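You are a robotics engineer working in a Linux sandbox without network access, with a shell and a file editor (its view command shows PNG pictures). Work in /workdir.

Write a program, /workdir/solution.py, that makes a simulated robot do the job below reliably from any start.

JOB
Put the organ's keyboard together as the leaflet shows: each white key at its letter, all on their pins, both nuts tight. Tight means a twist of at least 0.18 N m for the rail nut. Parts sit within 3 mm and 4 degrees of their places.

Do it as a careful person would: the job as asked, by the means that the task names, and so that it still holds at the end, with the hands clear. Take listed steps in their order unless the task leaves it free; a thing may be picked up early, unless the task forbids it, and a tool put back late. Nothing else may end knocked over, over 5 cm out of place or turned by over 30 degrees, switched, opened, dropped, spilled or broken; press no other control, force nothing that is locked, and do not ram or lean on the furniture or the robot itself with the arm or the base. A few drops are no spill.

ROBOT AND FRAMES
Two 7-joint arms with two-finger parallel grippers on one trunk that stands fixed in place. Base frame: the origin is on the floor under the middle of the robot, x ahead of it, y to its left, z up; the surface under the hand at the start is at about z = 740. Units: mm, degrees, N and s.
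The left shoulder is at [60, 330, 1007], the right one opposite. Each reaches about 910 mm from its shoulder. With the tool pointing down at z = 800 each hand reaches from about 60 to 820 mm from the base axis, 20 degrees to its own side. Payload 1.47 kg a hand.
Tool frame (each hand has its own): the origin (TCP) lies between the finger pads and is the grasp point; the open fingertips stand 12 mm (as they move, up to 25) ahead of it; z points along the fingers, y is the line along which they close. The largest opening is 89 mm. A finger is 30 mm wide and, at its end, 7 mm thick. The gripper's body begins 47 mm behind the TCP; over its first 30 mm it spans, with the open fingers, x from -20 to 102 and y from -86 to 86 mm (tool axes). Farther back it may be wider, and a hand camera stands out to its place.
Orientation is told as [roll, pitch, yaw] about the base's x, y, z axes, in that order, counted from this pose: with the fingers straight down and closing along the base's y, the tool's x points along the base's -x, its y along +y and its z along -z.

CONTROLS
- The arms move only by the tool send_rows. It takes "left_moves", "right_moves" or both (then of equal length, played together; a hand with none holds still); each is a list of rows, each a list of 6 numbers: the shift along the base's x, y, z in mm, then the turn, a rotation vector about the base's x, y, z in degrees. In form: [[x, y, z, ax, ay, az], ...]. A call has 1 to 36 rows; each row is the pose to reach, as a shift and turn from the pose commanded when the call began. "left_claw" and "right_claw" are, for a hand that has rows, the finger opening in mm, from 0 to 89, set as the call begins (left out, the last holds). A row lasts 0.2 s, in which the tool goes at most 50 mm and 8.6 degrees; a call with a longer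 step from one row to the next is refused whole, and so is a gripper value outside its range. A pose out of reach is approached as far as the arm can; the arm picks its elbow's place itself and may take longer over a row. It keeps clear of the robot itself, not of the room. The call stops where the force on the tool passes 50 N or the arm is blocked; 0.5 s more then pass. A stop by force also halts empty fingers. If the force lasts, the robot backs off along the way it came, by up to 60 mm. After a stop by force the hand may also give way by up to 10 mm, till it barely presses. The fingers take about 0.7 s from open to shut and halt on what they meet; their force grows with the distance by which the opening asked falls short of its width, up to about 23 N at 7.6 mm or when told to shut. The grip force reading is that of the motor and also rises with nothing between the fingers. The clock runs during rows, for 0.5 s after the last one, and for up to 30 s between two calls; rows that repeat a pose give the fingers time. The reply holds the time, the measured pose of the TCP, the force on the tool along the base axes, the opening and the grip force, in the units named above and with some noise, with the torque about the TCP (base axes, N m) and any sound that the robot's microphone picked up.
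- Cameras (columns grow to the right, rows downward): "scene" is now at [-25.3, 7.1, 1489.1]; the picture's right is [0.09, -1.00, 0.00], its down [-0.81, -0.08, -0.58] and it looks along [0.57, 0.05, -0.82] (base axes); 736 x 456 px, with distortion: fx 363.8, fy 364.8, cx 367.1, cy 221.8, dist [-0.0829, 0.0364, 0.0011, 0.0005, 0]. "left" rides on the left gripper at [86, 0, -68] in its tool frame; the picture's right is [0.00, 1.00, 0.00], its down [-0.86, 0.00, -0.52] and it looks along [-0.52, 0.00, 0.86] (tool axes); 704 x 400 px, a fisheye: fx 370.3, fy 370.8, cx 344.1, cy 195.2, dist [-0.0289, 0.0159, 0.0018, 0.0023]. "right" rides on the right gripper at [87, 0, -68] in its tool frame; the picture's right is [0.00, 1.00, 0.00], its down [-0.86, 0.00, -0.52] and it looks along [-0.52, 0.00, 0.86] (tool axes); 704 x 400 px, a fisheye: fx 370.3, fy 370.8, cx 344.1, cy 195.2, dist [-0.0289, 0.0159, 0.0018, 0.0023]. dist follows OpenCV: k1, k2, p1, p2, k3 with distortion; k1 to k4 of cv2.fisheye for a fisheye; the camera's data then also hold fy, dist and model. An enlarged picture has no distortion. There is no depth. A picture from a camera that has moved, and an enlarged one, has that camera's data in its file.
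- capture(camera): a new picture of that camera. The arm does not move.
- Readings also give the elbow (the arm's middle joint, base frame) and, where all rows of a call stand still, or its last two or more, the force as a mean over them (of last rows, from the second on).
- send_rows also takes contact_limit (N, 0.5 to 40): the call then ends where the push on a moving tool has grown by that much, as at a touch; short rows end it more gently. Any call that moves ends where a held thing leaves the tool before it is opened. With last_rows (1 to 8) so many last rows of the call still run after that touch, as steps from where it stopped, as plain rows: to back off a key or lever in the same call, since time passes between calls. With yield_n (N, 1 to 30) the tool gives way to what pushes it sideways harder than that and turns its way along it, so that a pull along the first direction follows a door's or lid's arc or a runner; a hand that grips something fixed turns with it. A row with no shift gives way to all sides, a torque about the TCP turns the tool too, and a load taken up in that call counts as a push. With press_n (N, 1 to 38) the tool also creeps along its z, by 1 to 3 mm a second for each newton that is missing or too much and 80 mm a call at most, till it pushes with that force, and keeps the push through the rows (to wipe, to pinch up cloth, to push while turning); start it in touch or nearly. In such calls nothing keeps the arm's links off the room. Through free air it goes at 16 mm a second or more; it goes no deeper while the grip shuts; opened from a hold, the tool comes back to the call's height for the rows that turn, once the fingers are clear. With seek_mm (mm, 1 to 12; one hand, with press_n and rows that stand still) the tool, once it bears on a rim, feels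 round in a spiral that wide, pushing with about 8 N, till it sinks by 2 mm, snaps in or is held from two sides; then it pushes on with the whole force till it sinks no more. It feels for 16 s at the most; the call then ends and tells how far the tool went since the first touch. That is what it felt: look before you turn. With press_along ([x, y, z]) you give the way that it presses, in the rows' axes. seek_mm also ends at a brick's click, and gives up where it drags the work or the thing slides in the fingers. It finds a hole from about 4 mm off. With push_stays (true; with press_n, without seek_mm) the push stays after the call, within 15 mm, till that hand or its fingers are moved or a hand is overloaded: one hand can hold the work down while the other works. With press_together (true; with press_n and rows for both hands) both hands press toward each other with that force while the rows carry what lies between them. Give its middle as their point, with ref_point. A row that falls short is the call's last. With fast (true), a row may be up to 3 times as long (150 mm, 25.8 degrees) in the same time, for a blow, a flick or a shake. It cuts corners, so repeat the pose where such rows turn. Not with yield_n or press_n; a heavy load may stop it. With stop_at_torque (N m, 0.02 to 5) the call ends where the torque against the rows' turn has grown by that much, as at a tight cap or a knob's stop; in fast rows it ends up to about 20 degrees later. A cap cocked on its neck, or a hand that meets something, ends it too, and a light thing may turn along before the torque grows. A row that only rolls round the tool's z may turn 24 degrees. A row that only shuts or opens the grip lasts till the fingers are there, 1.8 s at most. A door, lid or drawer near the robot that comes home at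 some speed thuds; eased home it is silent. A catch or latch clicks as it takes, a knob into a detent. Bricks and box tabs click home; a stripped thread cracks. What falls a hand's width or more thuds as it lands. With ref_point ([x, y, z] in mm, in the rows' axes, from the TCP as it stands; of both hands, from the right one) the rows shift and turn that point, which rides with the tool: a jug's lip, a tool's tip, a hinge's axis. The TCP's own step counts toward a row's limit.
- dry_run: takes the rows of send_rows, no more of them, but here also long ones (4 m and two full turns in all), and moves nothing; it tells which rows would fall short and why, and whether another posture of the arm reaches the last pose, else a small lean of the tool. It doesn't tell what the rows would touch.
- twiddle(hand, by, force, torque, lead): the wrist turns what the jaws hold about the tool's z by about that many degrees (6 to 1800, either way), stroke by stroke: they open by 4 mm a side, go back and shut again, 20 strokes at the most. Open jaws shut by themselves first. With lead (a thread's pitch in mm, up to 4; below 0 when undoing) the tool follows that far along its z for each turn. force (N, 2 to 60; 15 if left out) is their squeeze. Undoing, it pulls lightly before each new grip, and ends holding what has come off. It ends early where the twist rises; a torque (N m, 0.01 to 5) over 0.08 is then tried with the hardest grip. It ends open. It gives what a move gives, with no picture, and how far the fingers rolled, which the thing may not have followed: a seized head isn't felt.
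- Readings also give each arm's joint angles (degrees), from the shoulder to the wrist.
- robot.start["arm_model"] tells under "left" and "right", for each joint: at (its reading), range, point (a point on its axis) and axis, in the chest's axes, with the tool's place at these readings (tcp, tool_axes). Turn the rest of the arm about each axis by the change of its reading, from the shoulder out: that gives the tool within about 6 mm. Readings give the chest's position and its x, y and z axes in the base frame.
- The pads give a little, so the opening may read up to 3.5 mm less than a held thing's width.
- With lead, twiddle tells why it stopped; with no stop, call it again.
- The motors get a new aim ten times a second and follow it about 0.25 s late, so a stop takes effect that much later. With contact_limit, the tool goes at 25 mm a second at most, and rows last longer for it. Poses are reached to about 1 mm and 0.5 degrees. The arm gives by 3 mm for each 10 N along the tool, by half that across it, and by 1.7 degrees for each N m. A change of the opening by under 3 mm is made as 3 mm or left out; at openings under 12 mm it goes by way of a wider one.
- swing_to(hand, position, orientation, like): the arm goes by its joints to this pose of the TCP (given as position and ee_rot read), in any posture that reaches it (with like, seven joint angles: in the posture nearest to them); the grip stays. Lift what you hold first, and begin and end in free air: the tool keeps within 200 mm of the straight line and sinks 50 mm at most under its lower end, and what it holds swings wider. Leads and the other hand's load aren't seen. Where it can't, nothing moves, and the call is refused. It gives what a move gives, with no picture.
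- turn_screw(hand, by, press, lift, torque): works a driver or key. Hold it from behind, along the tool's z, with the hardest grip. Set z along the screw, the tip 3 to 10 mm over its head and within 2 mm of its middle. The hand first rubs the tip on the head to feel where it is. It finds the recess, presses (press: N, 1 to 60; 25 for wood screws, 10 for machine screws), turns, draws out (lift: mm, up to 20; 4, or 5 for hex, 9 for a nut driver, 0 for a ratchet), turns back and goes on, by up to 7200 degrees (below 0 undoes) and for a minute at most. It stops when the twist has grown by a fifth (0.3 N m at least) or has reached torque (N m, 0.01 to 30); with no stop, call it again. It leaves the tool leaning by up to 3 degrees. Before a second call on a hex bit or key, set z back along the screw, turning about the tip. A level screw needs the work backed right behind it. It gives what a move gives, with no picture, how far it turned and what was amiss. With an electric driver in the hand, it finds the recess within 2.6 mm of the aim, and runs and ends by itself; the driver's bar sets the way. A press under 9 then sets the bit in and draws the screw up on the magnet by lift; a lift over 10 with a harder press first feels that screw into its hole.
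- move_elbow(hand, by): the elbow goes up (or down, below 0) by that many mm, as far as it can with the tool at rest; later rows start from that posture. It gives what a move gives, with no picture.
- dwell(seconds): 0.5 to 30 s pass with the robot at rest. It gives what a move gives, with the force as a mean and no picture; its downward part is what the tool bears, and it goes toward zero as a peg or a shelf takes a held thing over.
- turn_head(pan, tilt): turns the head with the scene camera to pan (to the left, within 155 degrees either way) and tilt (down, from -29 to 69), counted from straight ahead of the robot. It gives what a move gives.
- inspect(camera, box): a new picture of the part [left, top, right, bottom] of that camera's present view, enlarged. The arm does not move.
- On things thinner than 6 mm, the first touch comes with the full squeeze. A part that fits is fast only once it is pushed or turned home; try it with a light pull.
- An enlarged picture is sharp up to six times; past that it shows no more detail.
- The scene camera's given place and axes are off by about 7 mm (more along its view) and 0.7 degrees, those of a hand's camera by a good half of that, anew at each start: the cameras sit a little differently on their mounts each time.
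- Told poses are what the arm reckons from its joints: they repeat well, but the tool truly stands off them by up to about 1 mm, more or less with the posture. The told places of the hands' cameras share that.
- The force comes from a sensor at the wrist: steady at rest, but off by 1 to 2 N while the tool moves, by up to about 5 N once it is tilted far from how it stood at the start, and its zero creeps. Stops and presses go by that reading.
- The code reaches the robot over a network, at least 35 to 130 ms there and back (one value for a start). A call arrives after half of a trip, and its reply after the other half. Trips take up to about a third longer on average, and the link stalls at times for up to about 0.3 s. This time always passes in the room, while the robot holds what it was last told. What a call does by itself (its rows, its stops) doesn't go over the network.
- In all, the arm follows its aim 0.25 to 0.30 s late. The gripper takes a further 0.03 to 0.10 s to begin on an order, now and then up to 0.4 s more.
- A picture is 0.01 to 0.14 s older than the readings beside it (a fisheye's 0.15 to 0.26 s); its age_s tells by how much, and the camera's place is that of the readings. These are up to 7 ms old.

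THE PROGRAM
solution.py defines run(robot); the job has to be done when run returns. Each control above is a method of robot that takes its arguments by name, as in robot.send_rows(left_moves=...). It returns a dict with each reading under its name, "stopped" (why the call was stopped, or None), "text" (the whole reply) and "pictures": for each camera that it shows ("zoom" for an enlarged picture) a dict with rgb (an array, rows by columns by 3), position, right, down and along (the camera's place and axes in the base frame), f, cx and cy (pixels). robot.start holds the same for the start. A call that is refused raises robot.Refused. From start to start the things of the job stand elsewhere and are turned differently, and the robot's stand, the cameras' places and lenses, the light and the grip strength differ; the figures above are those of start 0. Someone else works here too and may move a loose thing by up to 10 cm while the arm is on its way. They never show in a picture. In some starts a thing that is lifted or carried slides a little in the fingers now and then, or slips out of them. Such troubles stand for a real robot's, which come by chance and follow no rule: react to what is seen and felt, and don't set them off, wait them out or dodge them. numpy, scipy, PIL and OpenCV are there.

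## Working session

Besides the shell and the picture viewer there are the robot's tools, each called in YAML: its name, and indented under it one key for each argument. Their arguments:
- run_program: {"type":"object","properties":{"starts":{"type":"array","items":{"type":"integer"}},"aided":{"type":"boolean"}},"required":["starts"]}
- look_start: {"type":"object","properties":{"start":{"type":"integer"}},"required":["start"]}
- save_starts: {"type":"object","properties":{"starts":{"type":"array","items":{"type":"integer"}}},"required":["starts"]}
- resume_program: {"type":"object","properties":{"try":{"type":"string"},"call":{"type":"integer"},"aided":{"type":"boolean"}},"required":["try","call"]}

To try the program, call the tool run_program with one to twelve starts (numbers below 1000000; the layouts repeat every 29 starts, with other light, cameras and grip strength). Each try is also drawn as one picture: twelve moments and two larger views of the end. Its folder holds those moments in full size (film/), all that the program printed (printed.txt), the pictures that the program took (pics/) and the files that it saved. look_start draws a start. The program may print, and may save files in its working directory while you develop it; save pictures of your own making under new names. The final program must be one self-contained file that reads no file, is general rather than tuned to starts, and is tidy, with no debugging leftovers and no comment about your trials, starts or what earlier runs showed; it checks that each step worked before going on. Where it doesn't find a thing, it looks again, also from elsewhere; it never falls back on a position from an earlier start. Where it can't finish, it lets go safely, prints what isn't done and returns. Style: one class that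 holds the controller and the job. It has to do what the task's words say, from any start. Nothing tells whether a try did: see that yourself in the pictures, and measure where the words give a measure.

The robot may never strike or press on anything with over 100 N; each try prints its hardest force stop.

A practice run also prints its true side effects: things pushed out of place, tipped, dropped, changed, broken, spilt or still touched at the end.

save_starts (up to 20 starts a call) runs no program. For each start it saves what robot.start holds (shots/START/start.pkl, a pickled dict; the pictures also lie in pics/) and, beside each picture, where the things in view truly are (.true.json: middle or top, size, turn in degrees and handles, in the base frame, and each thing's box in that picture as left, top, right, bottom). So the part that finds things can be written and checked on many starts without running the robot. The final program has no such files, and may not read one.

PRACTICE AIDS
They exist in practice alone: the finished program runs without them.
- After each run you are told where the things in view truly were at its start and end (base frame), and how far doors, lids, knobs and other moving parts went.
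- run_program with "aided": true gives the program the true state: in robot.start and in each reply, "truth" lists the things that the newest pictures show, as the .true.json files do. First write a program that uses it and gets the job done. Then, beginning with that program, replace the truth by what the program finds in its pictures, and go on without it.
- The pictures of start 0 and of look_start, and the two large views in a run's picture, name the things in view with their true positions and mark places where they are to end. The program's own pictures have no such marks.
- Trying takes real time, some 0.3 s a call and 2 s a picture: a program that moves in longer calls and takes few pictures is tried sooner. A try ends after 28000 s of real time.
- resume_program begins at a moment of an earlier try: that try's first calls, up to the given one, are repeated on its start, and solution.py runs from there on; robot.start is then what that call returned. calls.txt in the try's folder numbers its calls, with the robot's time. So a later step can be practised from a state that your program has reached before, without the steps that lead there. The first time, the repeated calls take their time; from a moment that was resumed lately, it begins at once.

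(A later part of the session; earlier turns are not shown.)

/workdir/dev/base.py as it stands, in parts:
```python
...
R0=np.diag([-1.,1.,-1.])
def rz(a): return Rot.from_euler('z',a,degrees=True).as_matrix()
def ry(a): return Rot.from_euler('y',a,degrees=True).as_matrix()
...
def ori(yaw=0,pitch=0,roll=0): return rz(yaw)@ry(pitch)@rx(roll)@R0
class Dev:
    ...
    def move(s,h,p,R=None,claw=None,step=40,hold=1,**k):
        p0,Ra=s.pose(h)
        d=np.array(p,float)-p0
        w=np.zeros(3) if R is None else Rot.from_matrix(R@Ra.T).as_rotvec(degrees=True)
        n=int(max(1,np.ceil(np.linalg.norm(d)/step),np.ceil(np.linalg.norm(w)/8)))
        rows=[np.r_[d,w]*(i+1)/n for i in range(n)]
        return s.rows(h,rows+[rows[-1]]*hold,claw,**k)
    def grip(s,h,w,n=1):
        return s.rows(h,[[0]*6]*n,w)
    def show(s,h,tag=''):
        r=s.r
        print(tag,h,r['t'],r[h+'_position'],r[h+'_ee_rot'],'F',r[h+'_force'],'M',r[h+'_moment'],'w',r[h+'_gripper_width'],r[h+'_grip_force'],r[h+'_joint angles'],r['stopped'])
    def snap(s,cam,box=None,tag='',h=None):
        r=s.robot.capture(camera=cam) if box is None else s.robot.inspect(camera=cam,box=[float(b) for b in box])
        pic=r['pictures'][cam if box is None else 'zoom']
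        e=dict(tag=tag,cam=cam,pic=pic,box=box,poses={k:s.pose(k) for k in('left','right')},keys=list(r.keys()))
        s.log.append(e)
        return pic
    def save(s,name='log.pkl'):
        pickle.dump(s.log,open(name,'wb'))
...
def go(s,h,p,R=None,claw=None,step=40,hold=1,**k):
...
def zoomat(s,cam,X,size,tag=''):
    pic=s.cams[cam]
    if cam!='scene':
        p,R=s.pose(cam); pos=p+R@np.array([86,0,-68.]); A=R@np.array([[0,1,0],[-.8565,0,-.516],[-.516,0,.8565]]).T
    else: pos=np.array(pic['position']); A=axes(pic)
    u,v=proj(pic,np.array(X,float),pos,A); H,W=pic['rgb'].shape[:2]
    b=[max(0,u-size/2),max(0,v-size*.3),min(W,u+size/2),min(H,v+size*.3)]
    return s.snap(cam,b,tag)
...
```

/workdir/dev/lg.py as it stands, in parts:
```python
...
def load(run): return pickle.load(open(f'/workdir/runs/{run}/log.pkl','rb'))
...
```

```bash
cd /workdir && cat dev/fitdim.py dev/lay.py dev/lg.py dev/mont.py
```

```text
"offline: joint fit of dimensions, hand-eye and object poses to edges"
from cam import *
from lg import load
from mont import mont
from scipy import ndimage as ndi
from scipy.spatial import ConvexHull
np.set_printoptions(precision=2,suppress=True,linewidth=200)
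def ring(xy,z): return np.c_[np.array(xy,float),np.full(len(xy),z)]
def rect(x0,x1,y0,y1): return [(x0,y0),(x1,y0),(x1,y1),(x0,y1)]
def loop(P): return [(P[i],P[(i+1)%len(P)]) for i in range(len(P))]
def walls(a,b,bottom=True): return loop(b)+(loop(a) if bottom else [])+list(zip(a,b))
def prism(xy,z0,z1,bottom=True): return walls(ring(xy,z0),ring(xy,z1),bottom)
def box(x0,x1,y0,y1,z0,z1): return np.r_[ring(rect(x0,x1,y0,y1),z0),ring(rect(x0,x1,y0,y1),z1)]
def circle(x,y,r,n=12): return [(x+r*np.cos(a),y+r*np.sin(a)) for a in np.arange(n)*2*np.pi/n]
def organ(p):
    E=prism(rect(p['bx0'],p['bx1'],-p['by'],p['by']),0,p['bz']); S=[box(p['bx0'],p['bx1'],-p['by'],p['by'],0,p['bz'])]; rods=[]
    for a,b in (('fx0','fx1'),('gx0','gx1')):
        E+=loop(ring(rect(p[a],p[b],-p['fy'],p['fy']),p['fz'])); S.append(box(p[a],p[b],-p['fy'],p['fy'],p['bz'],p['fz']))
    for s in(1,-1):
        o=[(p['px0'],p['py0']),(p['sx0'],p['py0']),(p['sx0'],p['sy']),(p['sx1'],p['sy']),(p['sx1'],p['py0']),(p['px1'],p['py0']),(p['px1'],p['py1']),(p['px0'],p['py1'])]
        E+=prism(np.array(o)*[1,s],p['bz'],p['pz'])
        S+=[b*[1,s,1] for b in(box(p['px0'],p['sx0'],p['py0'],p['py1'],p['bz'],p['pz']),box(p['sx1'],p['px1'],p['py0'],p['py1'],p['bz'],p['pz']),box(p['px0'],p['px1'],p['sy'],p['py1'],p['bz'],p['pz']),box(p['qx0'],p['qx1'],p['qy0'],p['qy1'],p['bz'],p['qz']))]
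        E+=prism(np.array(rect(p['qx0'],p['qx1'],p['qy0'],p['qy1']))*[1,s],p['bz'],p['qz'])
        rods.append((p['tx'],s*p['ty'],p['qz']+1,p['qz']+22,p['tr']))
    return E,S,rods
def white(p):
    h0,h1,t0,t1=p['h0'],p['h1'],p['t0'],p['t1']
    o=[(p['x0'],h0),(p['x1'],h0),(p['x1'],t0),(p['x2'],t0),(p['x2'],t1),(p['x1'],t1),(p['x1'],h1),(p['x0'],h1)]
    E=[]
    # ivory top to xi, wood behind
    zt=p['z']; zw=p['zw']
    iv=[(min(x,p['xi']),y) for x,y in o]
    E+=loop(ring(iv,zt))+loop(ring(o,0))+list(zip(ring(o,0),ring(o,zw)))
    w=ring([(p['xi'],t0),(p['x2'],t0),(p['x2'],t1),(p['xi'],t1)],zw); E+=list(zip(w,w[1:]))
    E+=loop(ring(rect(-p['hx'],p['hx'],-p['hy'],p['hy']),zw))
    E+=loop(ring(circle(p['cx'],p['cy'],p['cr'],24),zt))
    return E,[box(p['x0'],p['x1'],h0,h1,0,zt),box(p['x0'],p['x2'],t0,t1,0,zw)],[]
def black(p):
    E=prism(rect(p['x0'],p['x2'],-p['w'],p['w']),0,p['z'])
    a=ring(rect(p['a0'],p['a1'],-p['wa'],p['wa']),p['z']); b=ring(rect(p['b0'],p['b1'],-p['wb'],p['wb']),p['zt'])
    E+=walls(a,b,False)+loop(ring(rect(-p['hx'],p['hx'],-p['hy'],p['hy']),p['z']))
    return E,[box(p['x0'],p['x2'],-p['w'],p['w'],0,p['z']),np.r_[a,b]],[]
def bar(p):
    E=prism(rect(-p['w'],p['w'],-p['l'],p['l']),0,p['z'])
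    if 'hy' in p:
        for s in(1,-1): E+=loop(ring(circle(p['hx'],s*p['hy'],p['hr'],12),p['z']))
    return E,[box(-p['w'],p['w'],-p['l'],p['l'],0,p['z'])],[]
def hidden(P,eye,S):
    out=np.zeros(len(P),bool)
    for v in S:
        q=ConvexHull(v).equations; a=P@q[:,:3].T+q[:,3]+0.15; b=(eye-P)@q[:,:3].T
        t=-a/np.where(abs(b)<1e-9,1e-9,b)
        out|=np.maximum(np.where(b<0,t,-9).max(1),0)<np.minimum(np.where(b>=0,t,9).min(1),1)
    return out
GRIP=[box(-20,20,s*41,s*62,-25,16) for s in(1,-1)]+[box(-25,25,s*35,s*95,-60,-8) for s in(1,-1)]+[box(-40,38,-70,70,-200,-42)]
def segs(E,rods,eye):
    E=[e for e in E]
    for x,y,z0,z1,r in rods:
        d=np.array([eye[1]-y,x-eye[0],0]); d*=r/np.linalg.norm(d)
        E+=[(np.array([x,y,z0])+s*d,np.array([x,y,z1])+s*d) for s in(1,-1)]
    return np.array(E)
def measure(pic,c,R,P,D,rad):
    uv=proj(pic,P,c,R); t=proj(pic,P+D*.1,c,R)-uv; ln=np.linalg.norm(t,axis=1); t/=ln[:,None]+1e-12; n=t[:,::-1]*[1,-1]
    H,W=pic['rgb'].shape[:2]; ok=(uv.min(1)>rad+2)&(uv[:,0]<W-rad-3)&(uv[:,1]<H-rad-3)&(ln>0.03)
    s=np.arange(-rad-2,rad+2.1,.5); im=pic['rgb'].astype(np.float32)
    pr=0
    for k in(-2,-1,0,1,2):
        q=(uv[:,None]+s[None,:,None]*n[:,None]+k*t[:,None]).astype(np.float32)
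        pr=pr+cv2.remap(im,q[...,0],q[...,1],cv2.INTER_CUBIC)/5
    g=np.linalg.norm(ndi.gaussian_filter1d(pr,1.2,axis=1,order=1),axis=2)*2
    g0=g/(ndi.gaussian_filter1d(pr.mean(2),3,axis=1)+30)
    pk=(g>=np.roll(g,1,1))&(g>np.roll(g,-1,1))&(abs(s)<=rad)
    sc=np.where(pk,np.sqrt(g0)*np.exp(-.5*(s/(rad*.7))**2),0); k=sc.argmax(1).clip(1,len(s)-2); i=np.arange(len(P))
    a,b,cc=g[i,k-1],g[i,k],g[i,k+1]; off=s[k]+.25*(a-cc)/np.minimum(a-2*b+cc,-1e-6)
    w=np.clip(g0[i,k]/0.1,0,1)*(g0[i,k]>0.025)*(sc.max(1)>0)
    return uv+n*off[:,None],n,w*ok
class Problem:
    def __init__(s): s.x={}; s.sig={}; s.x0={}; s.views=[]; s.objs={}
    def add(s,k,v,sig): s.x[k]=float(v); s.x0[k]=float(v); s.sig[k]=sig
    def view(s,e,obj):
        i=len(s.views); s.views.append((e,obj))
        for k in range(6):
            s.add(f'v{i}.{k}',0,.25 if k<3 else .04)
            if f"{e['cam']}.{k}" not in s.x: s.add(f"{e['cam']}.{k}",0,4 if k<3 else .5)
    def obj(s,name,fn,pars,pose,sig=3,share=None):
        m={}
        for k,v in pars.items():
            key=f'{share[k]}.{k}' if share and k in share else f'{name}.{k}'
            m[k]=key
            if key not in s.x: s.add(key,v,sig)
        for k,v in enumerate(pose): s.add(f'{name}#{k}',v,[5,5,.3,3][k])
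        s.objs[name]=(fn,m)
    def camera(s,i,x):
        e,o=s.views[i]; R=axes(e['pic']); h=np.array([x[f"{e['cam']}.{k}"] for k in range(6)]); d=np.array([x[f'v{i}.{k}'] for k in range(6)])
        c=e['pic']['position']+R@h[:3]+d[:3]; R=Rot.from_rotvec(d[3:],degrees=True).as_matrix()@R@Rot.from_rotvec(h[3:],degrees=True).as_matrix()
        Ro=Rot.from_euler('z',x[f'{o}#3'],degrees=True).as_matrix(); t=np.array([x[f'{o}#{k}'] for k in range(3)])
        return (c-t)@Ro,Ro.T@R,Ro,t
    def geo(s,i,x):
        fn,m=s.objs[s.views[i][1]]; E,S,rods=fn({k:x[v] for k,v in m.items()}); c,R,Ro,t=s.camera(i,x)
        return segs(E,rods,c),S,c,R,Ro,t
    def step(s,rad,draw=None):
        keys=list(s.x); A=np.diag([1/s.sig[k]**2 for k in keys]); b=np.array([(s.x0[k]-s.x[k])/s.sig[k]**2 for k in keys]); al=[]; ims=[]
        for i,(e,o) in enumerate(s.views):
            E,S,c,R,Ro,t=s.geo(i,s.x); ln=np.linalg.norm(E[:,1]-E[:,0],axis=1)
            ei=[];fr=[]
            for j,l in enumerate(ln):
                if l<.8: continue
                n=max(1,int(l/1.5 if l<40 else l/3)); ei+=[j]*n; fr+=list((np.arange(n)+1)/(n+1))
            ei=np.array(ei); fr=np.array(fr)[:,None]; pts=lambda E:E[ei,0]*(1-fr)+E[ei,1]*fr
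            P=pts(E); D=(E[ei,1]-E[ei,0])/ln[ei,None]
            tp,tR=e['poses'][e['cam']]
            G=[((g@tR.T+tp)-t)@Ro for g in GRIP]
            q,n,w=measure(e['pic'],c,R,P,D,rad); w=w*~hidden(P,c,S+G)
            def res(x):
                E,S,c,R,_,_=s.geo(i,x); return ((proj(e['pic'],pts(E),c,R)-q)*n).sum(1)
            r=res(s.x); ks=list(set(s.objs[o][1].values()))+[f'{o}#{k}' for k in range(4)]+[f'v{i}.{k}' for k in range(6)]+[f"{e['cam']}.{k}" for k in range(6)]
            J=np.array([(res({**s.x,k:s.x[k]+.01})-r)/.01 for k in ks]).T
            W=w/(1+(r/(rad*.2))**2)/1.0**2; ix=[keys.index(k) for k in ks]
            A[np.ix_(ix,ix)]+=J.T@(J*W[:,None]); b[ix]-=J.T@(W*r); al+=list(abs(r[w>0]))
            if draw and i in draw:
                im=cv2.resize(e['pic']['rgb'][...,::-1],None,fx=2,fy=2,interpolation=cv2.INTER_CUBIC); im=(255*(im/255)**.7).astype(np.uint8)
                uv=proj(e['pic'],P,c,R)
                for u,rr,ww in zip(uv,r,w):
                    if ww>0: cv2.circle(im,(int(u[0]*2+1),int(u[1]*2+1)),1,(0,255,0) if abs(rr)<.8 else (255,0,255),-1)
                lo=np.maximum(uv[w>0].min(0)*2-20,0).astype(int); hi=(uv[w>0].max(0)*2+20).astype(int)
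                im=im[lo[1]:hi[1],lo[0]:hi[0]]
                ims.append(im if im.shape[1]>im.shape[0] else np.rot90(im).copy())
        d=np.linalg.solve(A,b); s.sd=dict(zip(keys,np.sqrt(np.diag(np.linalg.inv(A)))))
        for k,v in zip(keys,d): s.x[k]+=v
        print(rad,'med',round(np.median(al),2),'maxstep',round(abs(d).max(),2))
        return ims
    def show(s,pre):
        print(pre,' '.join(f"{k[len(pre):]}={v:.2f}"+(f'({s.sd[k]:.1f})' if s.sd[k]>.15 else '') for k,v in s.x.items() if k.startswith(pre)))
def coarse(s,idx,ks,grids,rad=40):
    G=np.array(np.meshgrid(*grids,indexing='ij')).reshape(len(ks),-1); tot=0
    for i in idx:
        e,o=s.views[i]; E,S,c,R,Ro,t=s.geo(i,s.x); ln=np.linalg.norm(E[:,1]-E[:,0],axis=1); ei=[];fr=[]
        for j,l in enumerate(ln):
            if l<8: continue
            n=max(3,int(l/8)); ei+=[j]*n; fr+=list((np.arange(n)+1)/(n+1))
        ei=np.array(ei); fr=np.array(fr)[:,None]; P=E[ei,0]*(1-fr)+E[ei,1]*fr; ok=~hidden(P,c,S); P=P[ok]; D=((E[ei,1]-E[ei,0])/ln[ei,None])[ok]
        pic=e['pic']; uv=proj(pic,P,c,R); t=proj(pic,P+D*.1,c,R)-uv; t/=np.linalg.norm(t,axis=1)[:,None]; n=t[:,::-1]*[1,-1]
        ss=np.arange(-rad,rad+1); q=(uv[:,None]+ss[None,:,None]*n[:,None]).astype(np.float32)
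        pr=cv2.remap(pic['rgb'].astype(np.float32),q[...,0],q[...,1],cv2.INTER_LINEAR,borderMode=cv2.BORDER_REPLICATE)
        g=np.linalg.norm(ndi.gaussian_filter1d(pr,1,axis=1,order=1),axis=2)/(pr.mean(2)+30); g=ndi.gaussian_filter1d(g/(g+.06),1,axis=1)
        J=np.array([((proj(pic,P,*s.camera(i,{**s.x,k:s.x[k]+.01})[:2])-uv)*n).sum(1)/.01 for k in ks]).T
        tot=tot+np.take_along_axis(g,np.clip(np.rint(J@G).astype(int)+rad,0,2*rad),1).sum(0)
    for k,v in zip(ks,G[:,tot.argmax()]): s.x[k]+=v
    print('coarse',ks,G[:,tot.argmax()])
Problem.coarse=coarse
from cam import *
import json
np.set_printoptions(precision=0,suppress=True,linewidth=200)
def truth(s):
    T={}
    for cc in ['scene','left','right']:
        for t in json.load(open(f'/workdir/shots/{s}/pics/000_{cc}.true.json'))['things']: T[(t['name'],tuple(t['centre']))]=t
    return list(T.values())
if __name__=='__main__':
  gaps=[]
  for s in range(20):
    st=pickle.load(open(f'shots/{s}/start.pkl','rb')); p=st['pictures']['scene']
    o=ortho(p,740,0,1300,-1000,1100,5).astype(float)
    m=((o[...,2]>1.2*o[...,0])&(o[...,2]>35)&(o[...,2]<150)).astype(np.uint8); m=cv2.morphologyEx(m,cv2.MORPH_OPEN,np.ones((5,5)))
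    v,u=np.nonzero(m); X=np.c_[1300-5*v,1100-5*u].astype(np.float32); r=cv2.minAreaRect(X)
    out=[]
    T=truth(s)
    for t in T:
        c=np.array(t['centre'][:2]); S=min(([60,330],[60,-330]),key=lambda a:np.hypot(*(c-a))); d=c-S
        a=t['yaw']+(90 if 'key' in t['name'] else 0); b=abs((a-np.degrees(np.arctan2(d[1],d[0]))+90)%180-90)
        if np.hypot(*d)>715 and 'nut' not in t['name']: out.append((t['name'][:5],int(np.hypot(*d)),int(b)))
    def seg(t):
        a=np.radians(t['yaw']+(90 if 'key' in t['name'] else 0)); L=max(t['size'][:2]); return np.array(t['centre'][:2])+np.linspace(-.5,.5,40)[:,None]*L*[np.cos(a),np.sin(a)],min(t['size'][:2])/2
    g=sorted(np.linalg.norm(seg(a)[0][:,None]-seg(b)[0],axis=2).min()-seg(a)[1]-seg(b)[1] for i,a in enumerate(T) for b in T[:i])
    print(s,cv2.boxPoints(r).round().astype(int).tolist(),out,np.array(g[:3]))
  L=pickle.load(open('tmp/P1.pkl','rb'))
  j=json.load(open('runs/003_start0/pics/003_zoom.json'))
  B=onplane(j,[(158,425),(607,375)],740); print(B,np.linalg.norm(B[0]-B[1]))
  from scipy.optimize import least_squares
  e=(B[1]-B[0])/np.linalg.norm(B[1]-B[0]); n=np.array([-e[1],e[0],0])
  r=least_squares(lambda x:(proj(j,B+n*x[0]+[0,0,x[1]])-[(107,53),(614,15)]).ravel(),[50,250]); print(r.x,r.fun)
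import sys,pickle; sys.path.insert(0,'/workdir/dev')
from mont import mont
import cv2
def load(run): return pickle.load(open(f'/workdir/runs/{run}/log.pkl','rb'))
if __name__=='__main__':
    L=load(sys.argv[1])
    if len(sys.argv)==2:
        for i,e in enumerate(L): print(i,e['tag'],e['cam'],e['pic']['rgb'].shape,round(e['pic']['f']))
    else:
        mont([L[int(i)]['pic']['rgb'][...,::-1].copy() for i in sys.argv[4:]],int(sys.argv[2]),'/workdir/tmp/m.png',float(sys.argv[3]))
import sys, cv2, numpy as np
def mont(files, cols, out, scale=1.0, crop=None):
    ims=[]
    for f in files:
        im=cv2.imread(f) if isinstance(f,str) else f
        if crop: im=im[crop[1]:crop[3],crop[0]:crop[2]]
        if scale!=1: im=cv2.resize(im,None,fx=scale,fy=scale,interpolation=cv2.INTER_AREA if scale<1 else cv2.INTER_CUBIC)
        ims.append(im)
    h=max(i.shape[0] for i in ims); w=max(i.shape[1] for i in ims)
    rows=(len(ims)+cols-1)//cols
    M=np.zeros((rows*h,cols*w,3),np.uint8)
    for k,i in enumerate(ims):
        if i.ndim==2: i=cv2.cvtColor(i,cv2.COLOR_GRAY2BGR)
        M[k//cols*h:k//cols*h+i.shape[0],k%cols*w:k%cols*w+i.shape[1]]=i
    cv2.imwrite(out,M)
if __name__=='__main__':
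    mont(sys.argv[4:],int(sys.argv[2]),sys.argv[1],float(sys.argv[3]))
```

View /workdir/start0/pics/000_scene.png

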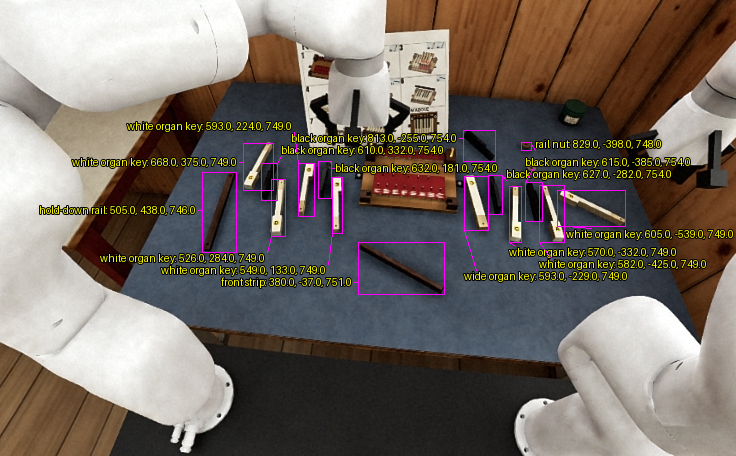

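```bash
cd /workdir && cat dev/e1.py dev/e3.py dev/f2.py; python3 dev/lg.py 004_start0; python3 dev/lg.py 005_start0
```

```text
def run(robot):
    d=Dev(robot)
    h='left'
    i=0
    for p,o in [((640,-30,900),(0,0)),((700,-30,900),(0,0)),((640,20,870),(-25,0)),((640,-80,870),(25,0)),((560,-30,880),(0,30)),((600,-30,860),(-60,0)),((600,-60,860),(-90,0))]:
        d.move(h,p,ori(*o),claw=89,hold=2); d.show(h)
        d.snap(h,tag=f'o{i}')
        d.snap(h,[176,0,528,200],tag=f'o{i}')
        d.snap(h,[176,130,528,330],tag=f'o{i}')
        i+=1
    d.move(h,(600,180,880),ori(0),hold=2); d.show(h)
    d.snap(h,tag='k'); d.snap(h,[176,0,528,200],tag='k');d.snap(h,[176,130,528,330],tag='k')
    d.move(h,(560,230,830),ori(-90),hold=2); d.show(h)
    d.snap(h,tag='k'); d.snap(h,[176,0,528,200],tag='k');d.snap(h,[176,130,528,330],tag='k')
    d.move(h,(500,400,830),ori(-90),hold=2); d.show(h)
    d.snap(h,tag='rail'); d.snap(h,[0,50,352,250],tag='rail');d.snap(h,[352,50,704,250],tag='rail')
    h='right'
    d.move(h,(770,-398,820),ori(0),hold=2); d.show(h)
    d.snap(h,tag='nut'); d.snap(h,[234,20,474,160],tag='nut');d.snap(h,[234,200,474,340],tag='nut')
    d.move(h,(400,-60,830),ori(60),hold=2); d.show(h)
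    d.snap(h,tag='strip')
    print(d.log[0]['keys'])
    d.save()
def run(robot):
    d=Dev(robot); d.cams=robot.start['pictures']
    C=np.array([660,-50,765.]); B=boxpts(C,[215,255,50],0)
    d.go('left',(450,300,950),ori(90)); d.go('left',(450,300,950),ori(180))
    d.go('right',(450,-350,950),ori(-90)); d.go('right',(450,-350,950),ori(-180))
    for h,sg in (('left',1),('right',-1)):
        for yaw,pitch,roll,dist,off in [(180,-25,0,240,-25),(130,-20,0,230,0),(90,-10,0,220,0),(45,-5,0,230,0),(0,0,0,230,0),(0,-12,-15,210,0),(90,-10,-25,220,0),(225,-30,-10,240,-25),(270,-10,-20,230,0)]:
            R=rx(sg*roll)@ry(pitch)@ori(sg*yaw)
            p=lookpose(C+[off,0,0],dist,R)
            while outward(h,p,R[:,2])[1]>640: p+=unit(SH[h]-p)*[5,5,0]
            d.go(h,p,R,claw=89,hold=2); d.show(h)
            d.cover(h,B,'organ')
        d.go(h,(450,sg*350,950),ori(sg*180))
    parts=[('D',526,284,-81,169),('G',668,375,-96,169),('B',593,224,94,169),('E',549,133,99,169),('K',632,181,-91,120),('rail',505,438,94,252),('strip',380,-37,-27,220),('C',570,-332,-99,169),('A',582,-425,-87,169),('F',605,-539,150,169),('W',593,-229,98,169),('K2',627,-282,-87,120)]
    for n,x,y,yaw,L in parts:
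        h='left' if y>-100 else 'right'; sg=1 if h=='left' else -1
        c=np.array([x,y,752.]); B=boxpts(c,[30,L+16,30],yaw)
        for yw,pitch in [(180,-28),(90,0),(-90,0)][::1 if n in 'D B K strip C F K2'.split() else -1]:
            R=ry(pitch)@ori(yw)
            p=lookpose(c,max(L*0.9,175),R)
            while outward(h,p,R[:,2])[1]>640: p+=unit(SH[h]-p)*[5,5,0]
            d.go(h,p,R,hold=2)
            d.cover(h,B,n)
        if n=='strip': d.go(h,(450,sg*350,950),ori(sg*180))
    d.go('right',(450,-350,950),ori(-180))
    h='left'
    d.go(h,(520,100,850),ori(180),hold=3); d.show(h)
    for r in [[.3,0,0,0,0,0]]*3+[[-.3,0,0,0,0,0]]*3+[[0,.3,0,0,0,0]]*3+[[0,-.3,0,0,0,0]]*3+[[0,0,0,0,0,.15]]*3+[[0,0,0,0,0,-.15]]*3+[[0]*6]*2:
        d.rows(h,[r,r]); print(r,d.r[h+'_position'],d.r[h+'_ee_rot'])
    for w in (89,30):
      for R in (ry(-50)@ori(90),ry(-50)@ori(180)):
        d.go(h,(520,100,950),R,claw=w,hold=3); d.show(h)
        d.zoomat('scene',np.array([520,100,950])-R[:,2]*110,260,'grip')
    d.save()
from fitdim import *
L=load('006_start0'); P=pickle.load(open('tmp/P.pkl','rb'))
for k in P.sig:
    if k[0]=='v': P.sig[k]=.7 if int(k[-1])<3 else .08
P.x0['O.fy']=96; P.sig['O.fy']=.02; P.x0['O.tx']=-18; P.sig['O.tx']=.02; P.sig['O#2']=1
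for rad in (4,3,3,2,2): P.step(rad)
P.show('O'); P.show('left'); P.show('right')
pickle.dump(P,open('tmp/P1.pkl','wb'))
Q=Problem()
for h in('left','right'):
    for k in range(6): Q.add(f'{h}.{k}',P.x[f'{h}.{k}'],.5 if k<3 else .05)
parts={'D':(526,284,-81),'G':(668,375,-96),'B':(593,224,94),'E':(549,133,99),'C':(570,-332,-99),'A':(582,-425,-87),'F':(605,-539,150),'W':(593,-229,98),'K':(632,181,-91),'K2':(627,-282,-87),'rail':(505,438,94),'strip':(380,-37,-27)}
tails={'C':(86.9,13),'D':(58.75,14.3),'E':(30.6,13),'F':(16.8,12.4),'G':(-10.1,13),'A':(-36.9,13),'B':(-63.8,12.4),'W':(-82.25,22.4)}
for n,(x,y,yaw) in parts.items():
    a=np.radians(yaw+90); u=np.array([np.cos(a),np.sin(a)]); v=np.array([-u[1],u[0]])
    if n in tails:
        hy=82.25-23.5*'CDEFGABW'.index(n)-tails[n][0]; w=tails[n][1]/2
        o=np.array([x,y])+u*75.5-v*hy
        Q.obj(n,white,dict(x0=-160,x1=-112,x2=9,xi=-27,z=18,zw=17,h0=hy-11.2,h1=hy+11.2,t0=-w,t1=w,hx=2,hy=2,cx=-130,cy=hy,cr=8),[*o,740,yaw+90],share={k:'w' for k in 'x0 x1 x2 xi z zw hx hy cr'.split()})
    elif n[0]=='K':
        o=np.array([x,y])+u*51
        Q.obj(n,black,dict(x0=-111,x2=9,w=5.8,z=17,a0=-111,a1=-27,wa=5.5,b0=-108,b1=-27.5,wb=4.8,zt=29,hx=2,hy=2),[*o,740,yaw+90],share={k:'k' for k in 'x0 x2 w z a0 a1 wa b0 b1 wb zt hx hy'.split()})
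    elif n=='rail': Q.obj(n,bar,dict(w=9,l=126,z=12,hx=0,hy=112,hr=3.6),[x,y,740,yaw],sig=1)
    else: Q.obj(n,bar,dict(w=5,l=110,z=22),[x,y,740,yaw],sig=1)
    ix=[]
    for e in L:
        if e['tag']==n: ix.append(len(Q.views)); Q.view(e,n)
    g=np.arange(-3,3.1,.5); Q.coarse(ix,[n+'#0',n+'#1',n+'#3'],[g,g,g/3],25)
for k in Q.sig:
    if k[0]=='v': Q.sig[k]=.6 if int(k[-1])<3 else .08
for k in('w.x2','k.x2'): Q.sig[k]=1
for rad in (12,10,8,6,6,4,4,3,3): Q.step(rad)
ims=Q.step(2,[0,1,12,13,24,25,26,30,33]); mont(ims,2,'tmp/m.png',0.6)
for n in ['w','k']+list(parts): Q.show(n+'.')
pickle.dump(Q,open('tmp/Q.pkl','wb'))
0 o0 left (400, 704, 3) 370
1 o0 left (704, 704, 3) 603
2 o0 left (704, 704, 3) 643
3 o1 left (400, 704, 3) 370
4 o1 left (704, 704, 3) 603
5 o1 left (704, 704, 3) 643
6 o2 left (400, 704, 3) 370
7 o2 left (704, 704, 3) 603
8 o2 left (704, 704, 3) 643
9 o3 left (400, 704, 3) 370
10 o3 left (704, 704, 3) 603
11 o3 left (704, 704, 3) 643
12 o4 left (400, 704, 3) 370
13 o4 left (704, 704, 3) 603
14 o4 left (704, 704, 3) 643
15 o5 left (400, 704, 3) 370
16 o5 left (704, 704, 3) 603
17 o5 left (704, 704, 3) 643
18 o6 left (400, 704, 3) 370
19 o6 left (704, 704, 3) 603
20 o6 left (704, 704, 3) 643
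21 k left (400, 704, 3) 370
22 k left (704, 704, 3) 603
23 k left (704, 704, 3) 643
24 k left (400, 704, 3) 370
25 k left (704, 704, 3) 603
26 k left (704, 704, 3) 643
27 rail left (400, 704, 3) 370
28 rail left (704, 704, 3) 466
29 rail left (704, 704, 3) 436
30 nut right (400, 704, 3) 370
31 nut right (704, 704, 3) 954
32 nut right (704, 704, 3) 983
33 strip right (400, 704, 3) 370
0 fing89 left (704, 704, 3) 370
1 fing30 left (704, 704, 3) 370
2 fing13 left (704, 704, 3) 370
3 preE left (400, 704, 3) 370
4 inE left (400, 704, 3) 370
5 inE left (704, 704, 3) 370
6 E scene (454, 736, 3) 1759
7 E scene (454, 736, 3) 1766
8 E scene (454, 736, 3) 1767
9 E scene (454, 736, 3) 4087
10 E scene (454, 736, 3) 4114
11 preK left (400, 704, 3) 370
12 K scene (454, 736, 3) 2414
13 K scene (454, 736, 3) 2416
14 inK left (400, 704, 3) 370
15 inK left (704, 704, 3) 370
```

```bash
cd /workdir && python3 dev/lg.py 006_start0 2 0.8 0 2 4 11 && ls runs/003_start0/pics
```

```text
000_left.json
000_left.png
000_right.json
000_right.png
000_scene.json
000_scene.png
002_scene.json
002_scene.png
003_zoom.json
003_zoom.png
004_zoom.json
004_zoom.png
005_zoom.json
005_zoom.png
006_zoom.json
006_zoom.png
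007_zoom.json
007_zoom.png
008_zoom.json
008_zoom.png
```

View /workdir/tmp/m.png

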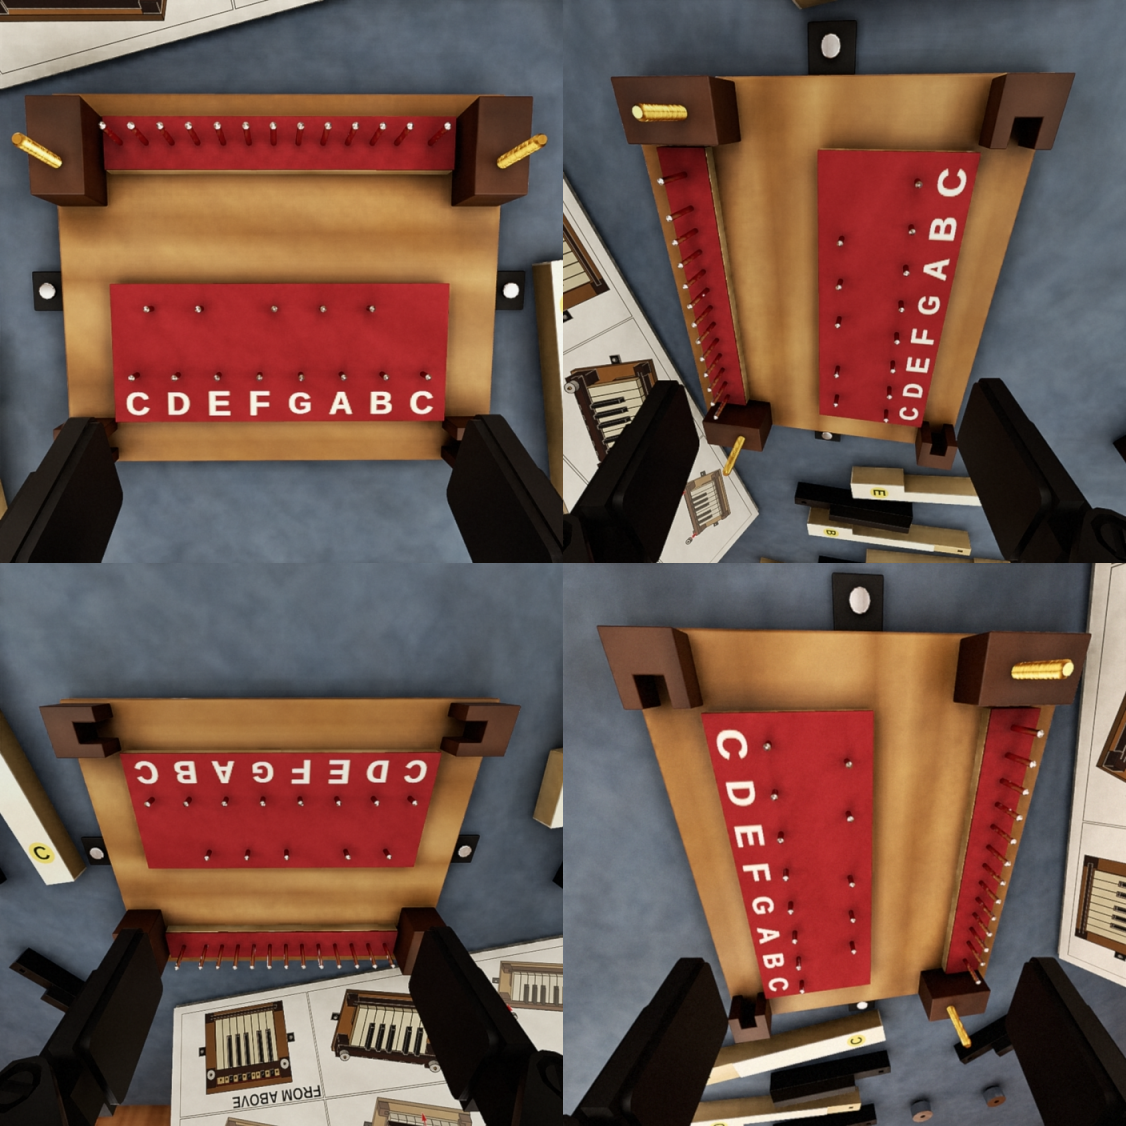

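View /workdir/runs/003_start0/pics/003_zoom.png

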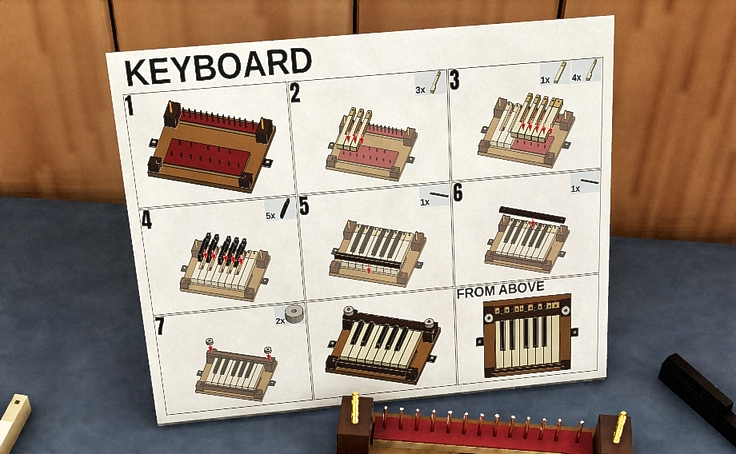

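```bash
cd /workdir && cat > dev/e5.py <<'EOF'
def tr(r,name):
    return [(t['centre'],t['yaw'],t.get('size')) for t in r.get('truth',[]) if name in t['name']]
def run(robot):
    d=Dev(robot); d.cams=robot.start['pictures']
    O=np.array([740.2,-50.3,740])
    h='left'
    d.go(h,(505,438,860),ori(94),claw=34,hold=2)
    d.go(h,(505,438,740+4+24.8),hold=2); d.grip(h,0,3); d.show(h,'rail')
    d.go(h,(505,438,880))
    t=O+[-15.9,0,72+4+24.8]
    d.go(h,t+[0,0,20],ori(90),hold=2); d.go(h,t,ori(90),hold=2); d.show(h)
    d.zoomat('scene',O+[-16,0,50],140,'rail'); d.snap(h,[100,0,604,400],'rail')
    d.move(h,t-[0,0,32],ori(90),step=2,contact_limit=4); d.show(h,'down')
    d.zoomat('scene',O+[-16,0,50],140,'rail')
    d.grip(h,26,3); d.go(h,t+[0,0,40]); d.go(h,(450,350,950),ori(90))
    d.zoomat('scene',O+[-16,0,50],140,'rail'); print(tr(d.robot.capture(camera='scene'),'rail'))
    h='right'
    p=np.array([829,-398,740+5.]);
    R=ry(-22)@ori(-90); z=R[:,2]
    d.go(h,p-z*24.7+[0,0,80],R,claw=45,hold=2); d.go(h,p-z*24.7+[0,0,5],R,hold=2); d.grip(h,0,3); d.show(h,'nut')
    d.go(h,p+[-30,0,120],R); d.snap(h,[200,100,504,400],'nut')
    q=np.array([560,-140,740+5.])
    d.go(h,q-z*24.7+[0,0,80],R,hold=2); d.move(h,q-z*24.7+[0,0,3],R,step=3,contact_limit=3); d.grip(h,45,3); d.go(h,q-z*24.7+[0,0,120],R)
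    r=d.robot.capture(camera='right'); print(tr(r,'nut'))
    r=d.robot.capture(camera='scene'); print(tr(r,'nut'))
    d.save()
EOF
sed -i 's/q=np.array(\[560,-140,740+5.\])/q=np.array([470,-170,740+5.])/' dev/e5.py; cat dev/cam.py dev/base.py dev/e5.py > solution.py
```

```text
(no output)
```

run_program:
  starts: [0]
  aided: true

```text
start 0: the program crashed; ended at 13 s after 9 calls; force stops 0; side effects: none; picture: runs/008_start0/film.png
truly, at the start (base frame, mm): white organ key middle [570.0, -332.0, 749.0], turned -99.0 degrees; black organ key middle [610.0, 332.0, 754.0], turned -88.0 degrees; white organ key middle [526.0, 284.0, 749.0], turned -81.0 degrees; black organ key middle [632.0, 181.0, 754.0], turned -91.0 degrees; white organ key middle [549.0, 133.0, 749.0], turned 99.0 degrees; white organ key middle [605.0, -539.0, 749.0], turned 150.0 degrees; black organ key middle [627.0, -282.0, 754.0], turned -87.0 degrees; white organ key middle [668.0, 375.0, 749.0], turned -96.0 degrees; black organ key middle [615.0, -385.0, 754.0], turned -88.0 degrees; white organ key middle [582.0, -425.0, 749.0], turned -87.0 degrees; black organ key middle [813.0, -255.0, 754.0], turned 127.0 degrees; white organ key middle [593.0, 224.0, 749.0], turned 94.0 degrees; wide organ key middle [593.0, -229.0, 749.0], turned 98.0 degrees; front strip middle [380.0, -37.0, 751.0], turned -117.0 degrees; hold-down rail middle [505.0, 438.0, 746.0], turned 4.0 degrees; rail nut middle [829.0, -398.0, 748.0], turned -107.0 degrees
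truly, at the end (base frame, mm): white organ key middle [570.0, -332.0, 749.0], turned -99.0 degrees; black organ key middle [610.0, 332.0, 754.0], turned -88.0 degrees; white organ key middle [526.0, 284.0, 749.0], turned -81.0 degrees; black organ key middle [632.0, 181.0, 754.0], turned -91.0 degrees; white organ key middle [549.0, 133.0, 749.0], turned 99.0 degrees; white organ key middle [605.0, -539.0, 749.0], turned 150.0 degrees; black organ key middle [627.0, -282.0, 754.0], turned -87.0 degrees; white organ key middle [668.0, 375.0, 749.0], turned -96.0 degrees; black organ key middle [615.0, -385.0, 754.0], turned -88.0 degrees; white organ key middle [582.0, -425.0, 749.0], turned -87.0 degrees; black organ key middle [813.0, -255.0, 754.0], turned 127.0 degrees; white organ key middle [593.0, 224.0, 749.0], turned 94.0 degrees; wide organ key middle [593.0, -229.0, 749.0], turned 98.0 degrees; front strip middle [380.0, -37.0, 751.0], turned -117.0 degrees; hold-down rail middle [510.0, 439.0, 746.0], turned 4.0 degrees; rail nut middle [829.0, -398.0, 748.0], turned -107.0 degrees
rail left 7.0 [507.2, 438.5, 776.0] [-0.4, -0.1, 93.8] F [-0.2, -0.2, 13.1] M [-0.02, 0.13, -0.01] w 0.0 18.8 [-11.1, 17.0, -2.5, 131.1, 1.3, 31.5, -100.8] None
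far [724.3 -50.3 860.8] 696.7854322344248
far [724.3 -50.3 840.8] 694.1742854457475
 left 12.7 [698.7, 3.4, 861.1] [-0.1, 0.1, 88.5] F [0.1, 0.0, 0.2] M [0.0, 0.02, 0.0] w 0.0 19.0 [25.2, 69.4, 8.2, 25.9, -7.7, 84.7, -62.7] None
Traceback (most recent call last):
  File "solution.py", line 136, in run
    d.move(h,t-[0,0,32],ori(90),step=2,contact_limit=4); d.show(h,'down')
    ~~~~~~^^^^^^^^^^^^^^^^^^^^^^^^^^^^^^^^^^^^^^^^^^^^^
  File "solution.py", line 60, in move
    return s.rows(h,rows+[rows[-1]]*hold,claw,**k)
           ~~~~~~^^^^^^^^^^^^^^^^^^^^^^^^^^^^^^^^^
  File "solution.py", line 51, in rows
    s.r=s.robot.send_rows(**a,**k)
        ~~~~~~~~~~~~~~~~~^^^^^^^^^
Refused: the rows must be a list of 1 to 36 entries
```

```bash
cd /workdir && cat > dev/e5.py <<'EOF'
def tr(r,name):
    return [(t['centre'],t['yaw'],t.get('size')) for t in r.get('truth',[]) if name in t['name']]
def run(robot):
    d=Dev(robot); d.cams=robot.start['pictures']
    O=np.array([740.2,-50.3,740])
    h='left'
    G=np.eye(3); G[:]=ry(-25)@R0   # in rail frame (long axis x), leaning toward +x
    g=np.array([-40,0,9.])-G[:,2]*24.8
    A=rz(4); a=np.array([505,438,740.])
    d.go(h,a+A@g+[0,0,90],A@G,claw=34,hold=2)
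    d.go(h,a+A@g+[0,0,4],A@G,hold=2); d.grip(h,0,3); d.show(h,'rail')
    d.go(h,a+A@g+[0,0,120])
    A=rz(-90); t=O+[-15.9,0,76]+A@g
    d.go(h,t+[0,0,25],A@G,hold=2); d.go(h,t,A@G,hold=2); d.show(h)
    d.zoomat('scene',O+[-16,0,50],140,'rail'); d.snap(h,[100,0,604,400],'rail')
    d.move(h,t-[0,0,32],A@G,step=2,contact_limit=4); d.show(h,'down')
    d.zoomat('scene',O+[-16,0,50],140,'rail')
    d.grip(h,26,3); d.go(h,t+[0,0,40]); d.go(h,(450,350,950),ori(-90))
    d.zoomat('scene',O+[-16,0,50],140,'rail'); print(tr(d.robot.capture(camera='scene'),'rail'))
    h='right'
    p=np.array([829,-398,740+8.]);
    R=ry(-25)@ori(0); z=R[:,2]
    d.go(h,p-z*24.7+[0,0,80],R,claw=45,hold=2); d.go(h,p-z*24.7+[0,0,5],R,hold=2); d.grip(h,0,3); d.show(h,'nut')
    d.go(h,p+[-30,0,120],R); d.snap(h,[200,100,504,400],'nut')
    q=np.array([470,-170,740+8.])
    d.go(h,q-z*24.7+[0,0,80],R,hold=2); d.move(h,q-z*24.7+[0,0,3],R,step=3,contact_limit=3); d.grip(h,45,3); d.go(h,q-z*24.7+[0,0,120],R)
    r=d.robot.capture(camera='right'); print(tr(r,'nut'))
    r=d.robot.capture(camera='scene'); print(tr(r,'nut'))
    d.save()
EOF
cat dev/cam.py dev/base.py dev/e5.py > solution.py
```

```text
(no output)
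```

run_program:
  starts: [0]
  aided: true

```text
start 0: the program ran to its end; ended at 62 s after 30 calls; force stops 0; side effects: none; picture: runs/009_start0/film.png
truly, at the start (base frame, mm): white organ key middle [570.0, -332.0, 749.0], turned -99.0 degrees; black organ key middle [610.0, 332.0, 754.0], turned -88.0 degrees; white organ key middle [526.0, 284.0, 749.0], turned -81.0 degrees; black organ key middle [632.0, 181.0, 754.0], turned -91.0 degrees; white organ key middle [549.0, 133.0, 749.0], turned 99.0 degrees; white organ key middle [605.0, -539.0, 749.0], turned 150.0 degrees; black organ key middle [627.0, -282.0, 754.0], turned -87.0 degrees; white organ key middle [668.0, 375.0, 749.0], turned -96.0 degrees; black organ key middle [615.0, -385.0, 754.0], turned -88.0 degrees; white organ key middle [582.0, -425.0, 749.0], turned -87.0 degrees; black organ key middle [813.0, -255.0, 754.0], turned 127.0 degrees; white organ key middle [593.0, 224.0, 749.0], turned 94.0 degrees; wide organ key middle [593.0, -229.0, 749.0], turned 98.0 degrees; front strip middle [380.0, -37.0, 751.0], turned -117.0 degrees; hold-down rail middle [505.0, 438.0, 746.0], turned 4.0 degrees; rail nut middle [829.0, -398.0, 748.0], turned -107.0 degrees
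truly, at the end (base frame, mm): white organ key middle [570.0, -332.0, 749.0], turned -99.0 degrees; black organ key middle [610.0, 332.0, 754.0], turned -88.0 degrees; white organ key middle [526.0, 284.0, 749.0], turned -81.0 degrees; black organ key middle [632.0, 181.0, 754.0], turned -91.0 degrees; white organ key middle [549.0, 133.0, 749.0], turned 99.0 degrees; white organ key middle [605.0, -539.0, 749.0], turned 150.0 degrees; black organ key middle [627.0, -282.0, 754.0], turned -87.0 degrees; white organ key middle [668.0, 375.0, 749.0], turned -96.0 degrees; black organ key middle [615.0, -385.0, 754.0], turned -88.0 degrees; white organ key middle [582.0, -425.0, 749.0], turned -87.0 degrees; black organ key middle [813.0, -255.0, 754.0], turned 127.0 degrees; white organ key middle [593.0, 224.0, 749.0], turned 94.0 degrees; wide organ key middle [593.0, -229.0, 749.0], turned 98.0 degrees; front strip middle [380.0, -37.0, 751.0], turned -117.0 degrees; hold-down rail middle [725.0, -51.0, 788.0], turned -90.0 degrees; rail nut middle [470.0, -170.0, 748.0], turned -106.0 degrees
rail left 15.9 [455.1, 434.6, 775.2] [0.0, -25.0, 4.1] F [-0.6, -0.6, -0.2] M [0.04, -0.09, 0.0] w 18.0 22.9 [33.8, 12.3, -38.6, 146.7, 103.1, 7.1, 80.0] None
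 left 23.4 [724.1, 0.5, 846.8] [-0.3, -25.1, -89.9] F [-1.2, -1.1, 0.4] M [0.2, -0.18, 0.05] w 18.0 23.5 [16.9, 59.6, 6.6, 50.8, 20.2, 62.6, 101.5] None
down left 27.5 [724.7, 0.1, 817.1] [0.2, -25.0, -90.2] F [-1.5, -1.0, 3.0] M [0.22, -0.13, 0.05] w 18.0 23.4 [17.0, 61.4, 6.7, 52.6, 20.6, 58.9, 100.0] None
[([725.0, -51.0, 788.0], -90.0, [252.0, 18.0, 12.0]), ([829.0, -398.0, 748.0], -107.0, [25.0, 25.0, 16.0])]
nut right 39.6 [818.4, -398.6, 776.0] [-0.1, -25.0, 0.2] F [-0.2, -0.2, -0.3] M [-0.01, -0.05, 0.0] w 24.4 23.0 [-3.6, 56.9, -2.6, 72.2, 9.1, 26.3, 168.1] None
STOPPED stopped in row 27 (right hand): the force on the tool changed by as much as was asked; the commanded pose now lies on the row's line, as far along as the tool got
[([470.0, -170.0, 748.0], -106.0, [25.0, 25.0, 16.0])]
[([470.0, -170.0, 748.0], -106.0, [25.0, 25.0, 16.0])]
```

```bash
cd /workdir && tail -5 runs/009_start0/calls.txt && cat > dev/e6.py <<'EOF'
def tr(r,name):
    return [(t['centre'],t['yaw']) for t in r.get('truth',[]) if name in t['name']]
def run(robot):
    d=Dev(robot); d.cams=pickle.load(open('/workdir/shots/0/start.pkl','rb'))['pictures'] if False else None
    d.r=robot.dwell(seconds=0.5)
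    d.cams={'scene':robot.capture(camera='scene')['pictures']['scene']}
    O=np.array([740.2,-50.3,740]); h='right'
    q=np.array([470,-170,740+6+24.8])
    d.go(h,q+[0,0,60],ori(-180),claw=45,hold=2); d.go(h,q,ori(-180),hold=2); d.grip(h,0,3); d.show(h,'nut')
    d.go(h,q+[0,0,110]); 
    t=O+[-15.9,-111.9,76+6+24.8]
    d.go(h,t+[0,0,20],ori(-180),hold=2); d.go(h,t,ori(-180),hold=2); d.show(h)
    d.zoomat('scene',O+[-16,-112,70],110,'nut'); d.snap(h,[200,150,504,400],'nut')
    d.move(h,t-[0,0,24],ori(-180),step=1.5,contact_limit=3); d.show(h,'down')
    d.zoomat('scene',O+[-16,-112,70],110,'nut'); print(tr(robot.capture(camera='right'),'nut'))
    for i in range(3):
        d.r=robot.twiddle(hand=h,by=360,force=15,lead=1.0); d.show(h,'tw'); print(d.r['text'][:300])
        d.zoomat('scene',O+[-16,-112,70],110,'nut'); print(tr(robot.capture(camera='right'),'nut'))
    d.save()
EOF
cat dev/cam.py dev/base.py dev/e6.py > solution.py
```

```text
26 59.1 s send_rows
27 60.5 s send_rows
28 62.2 s send_rows
29 62.2 s capture
30 62.3 s capture
```

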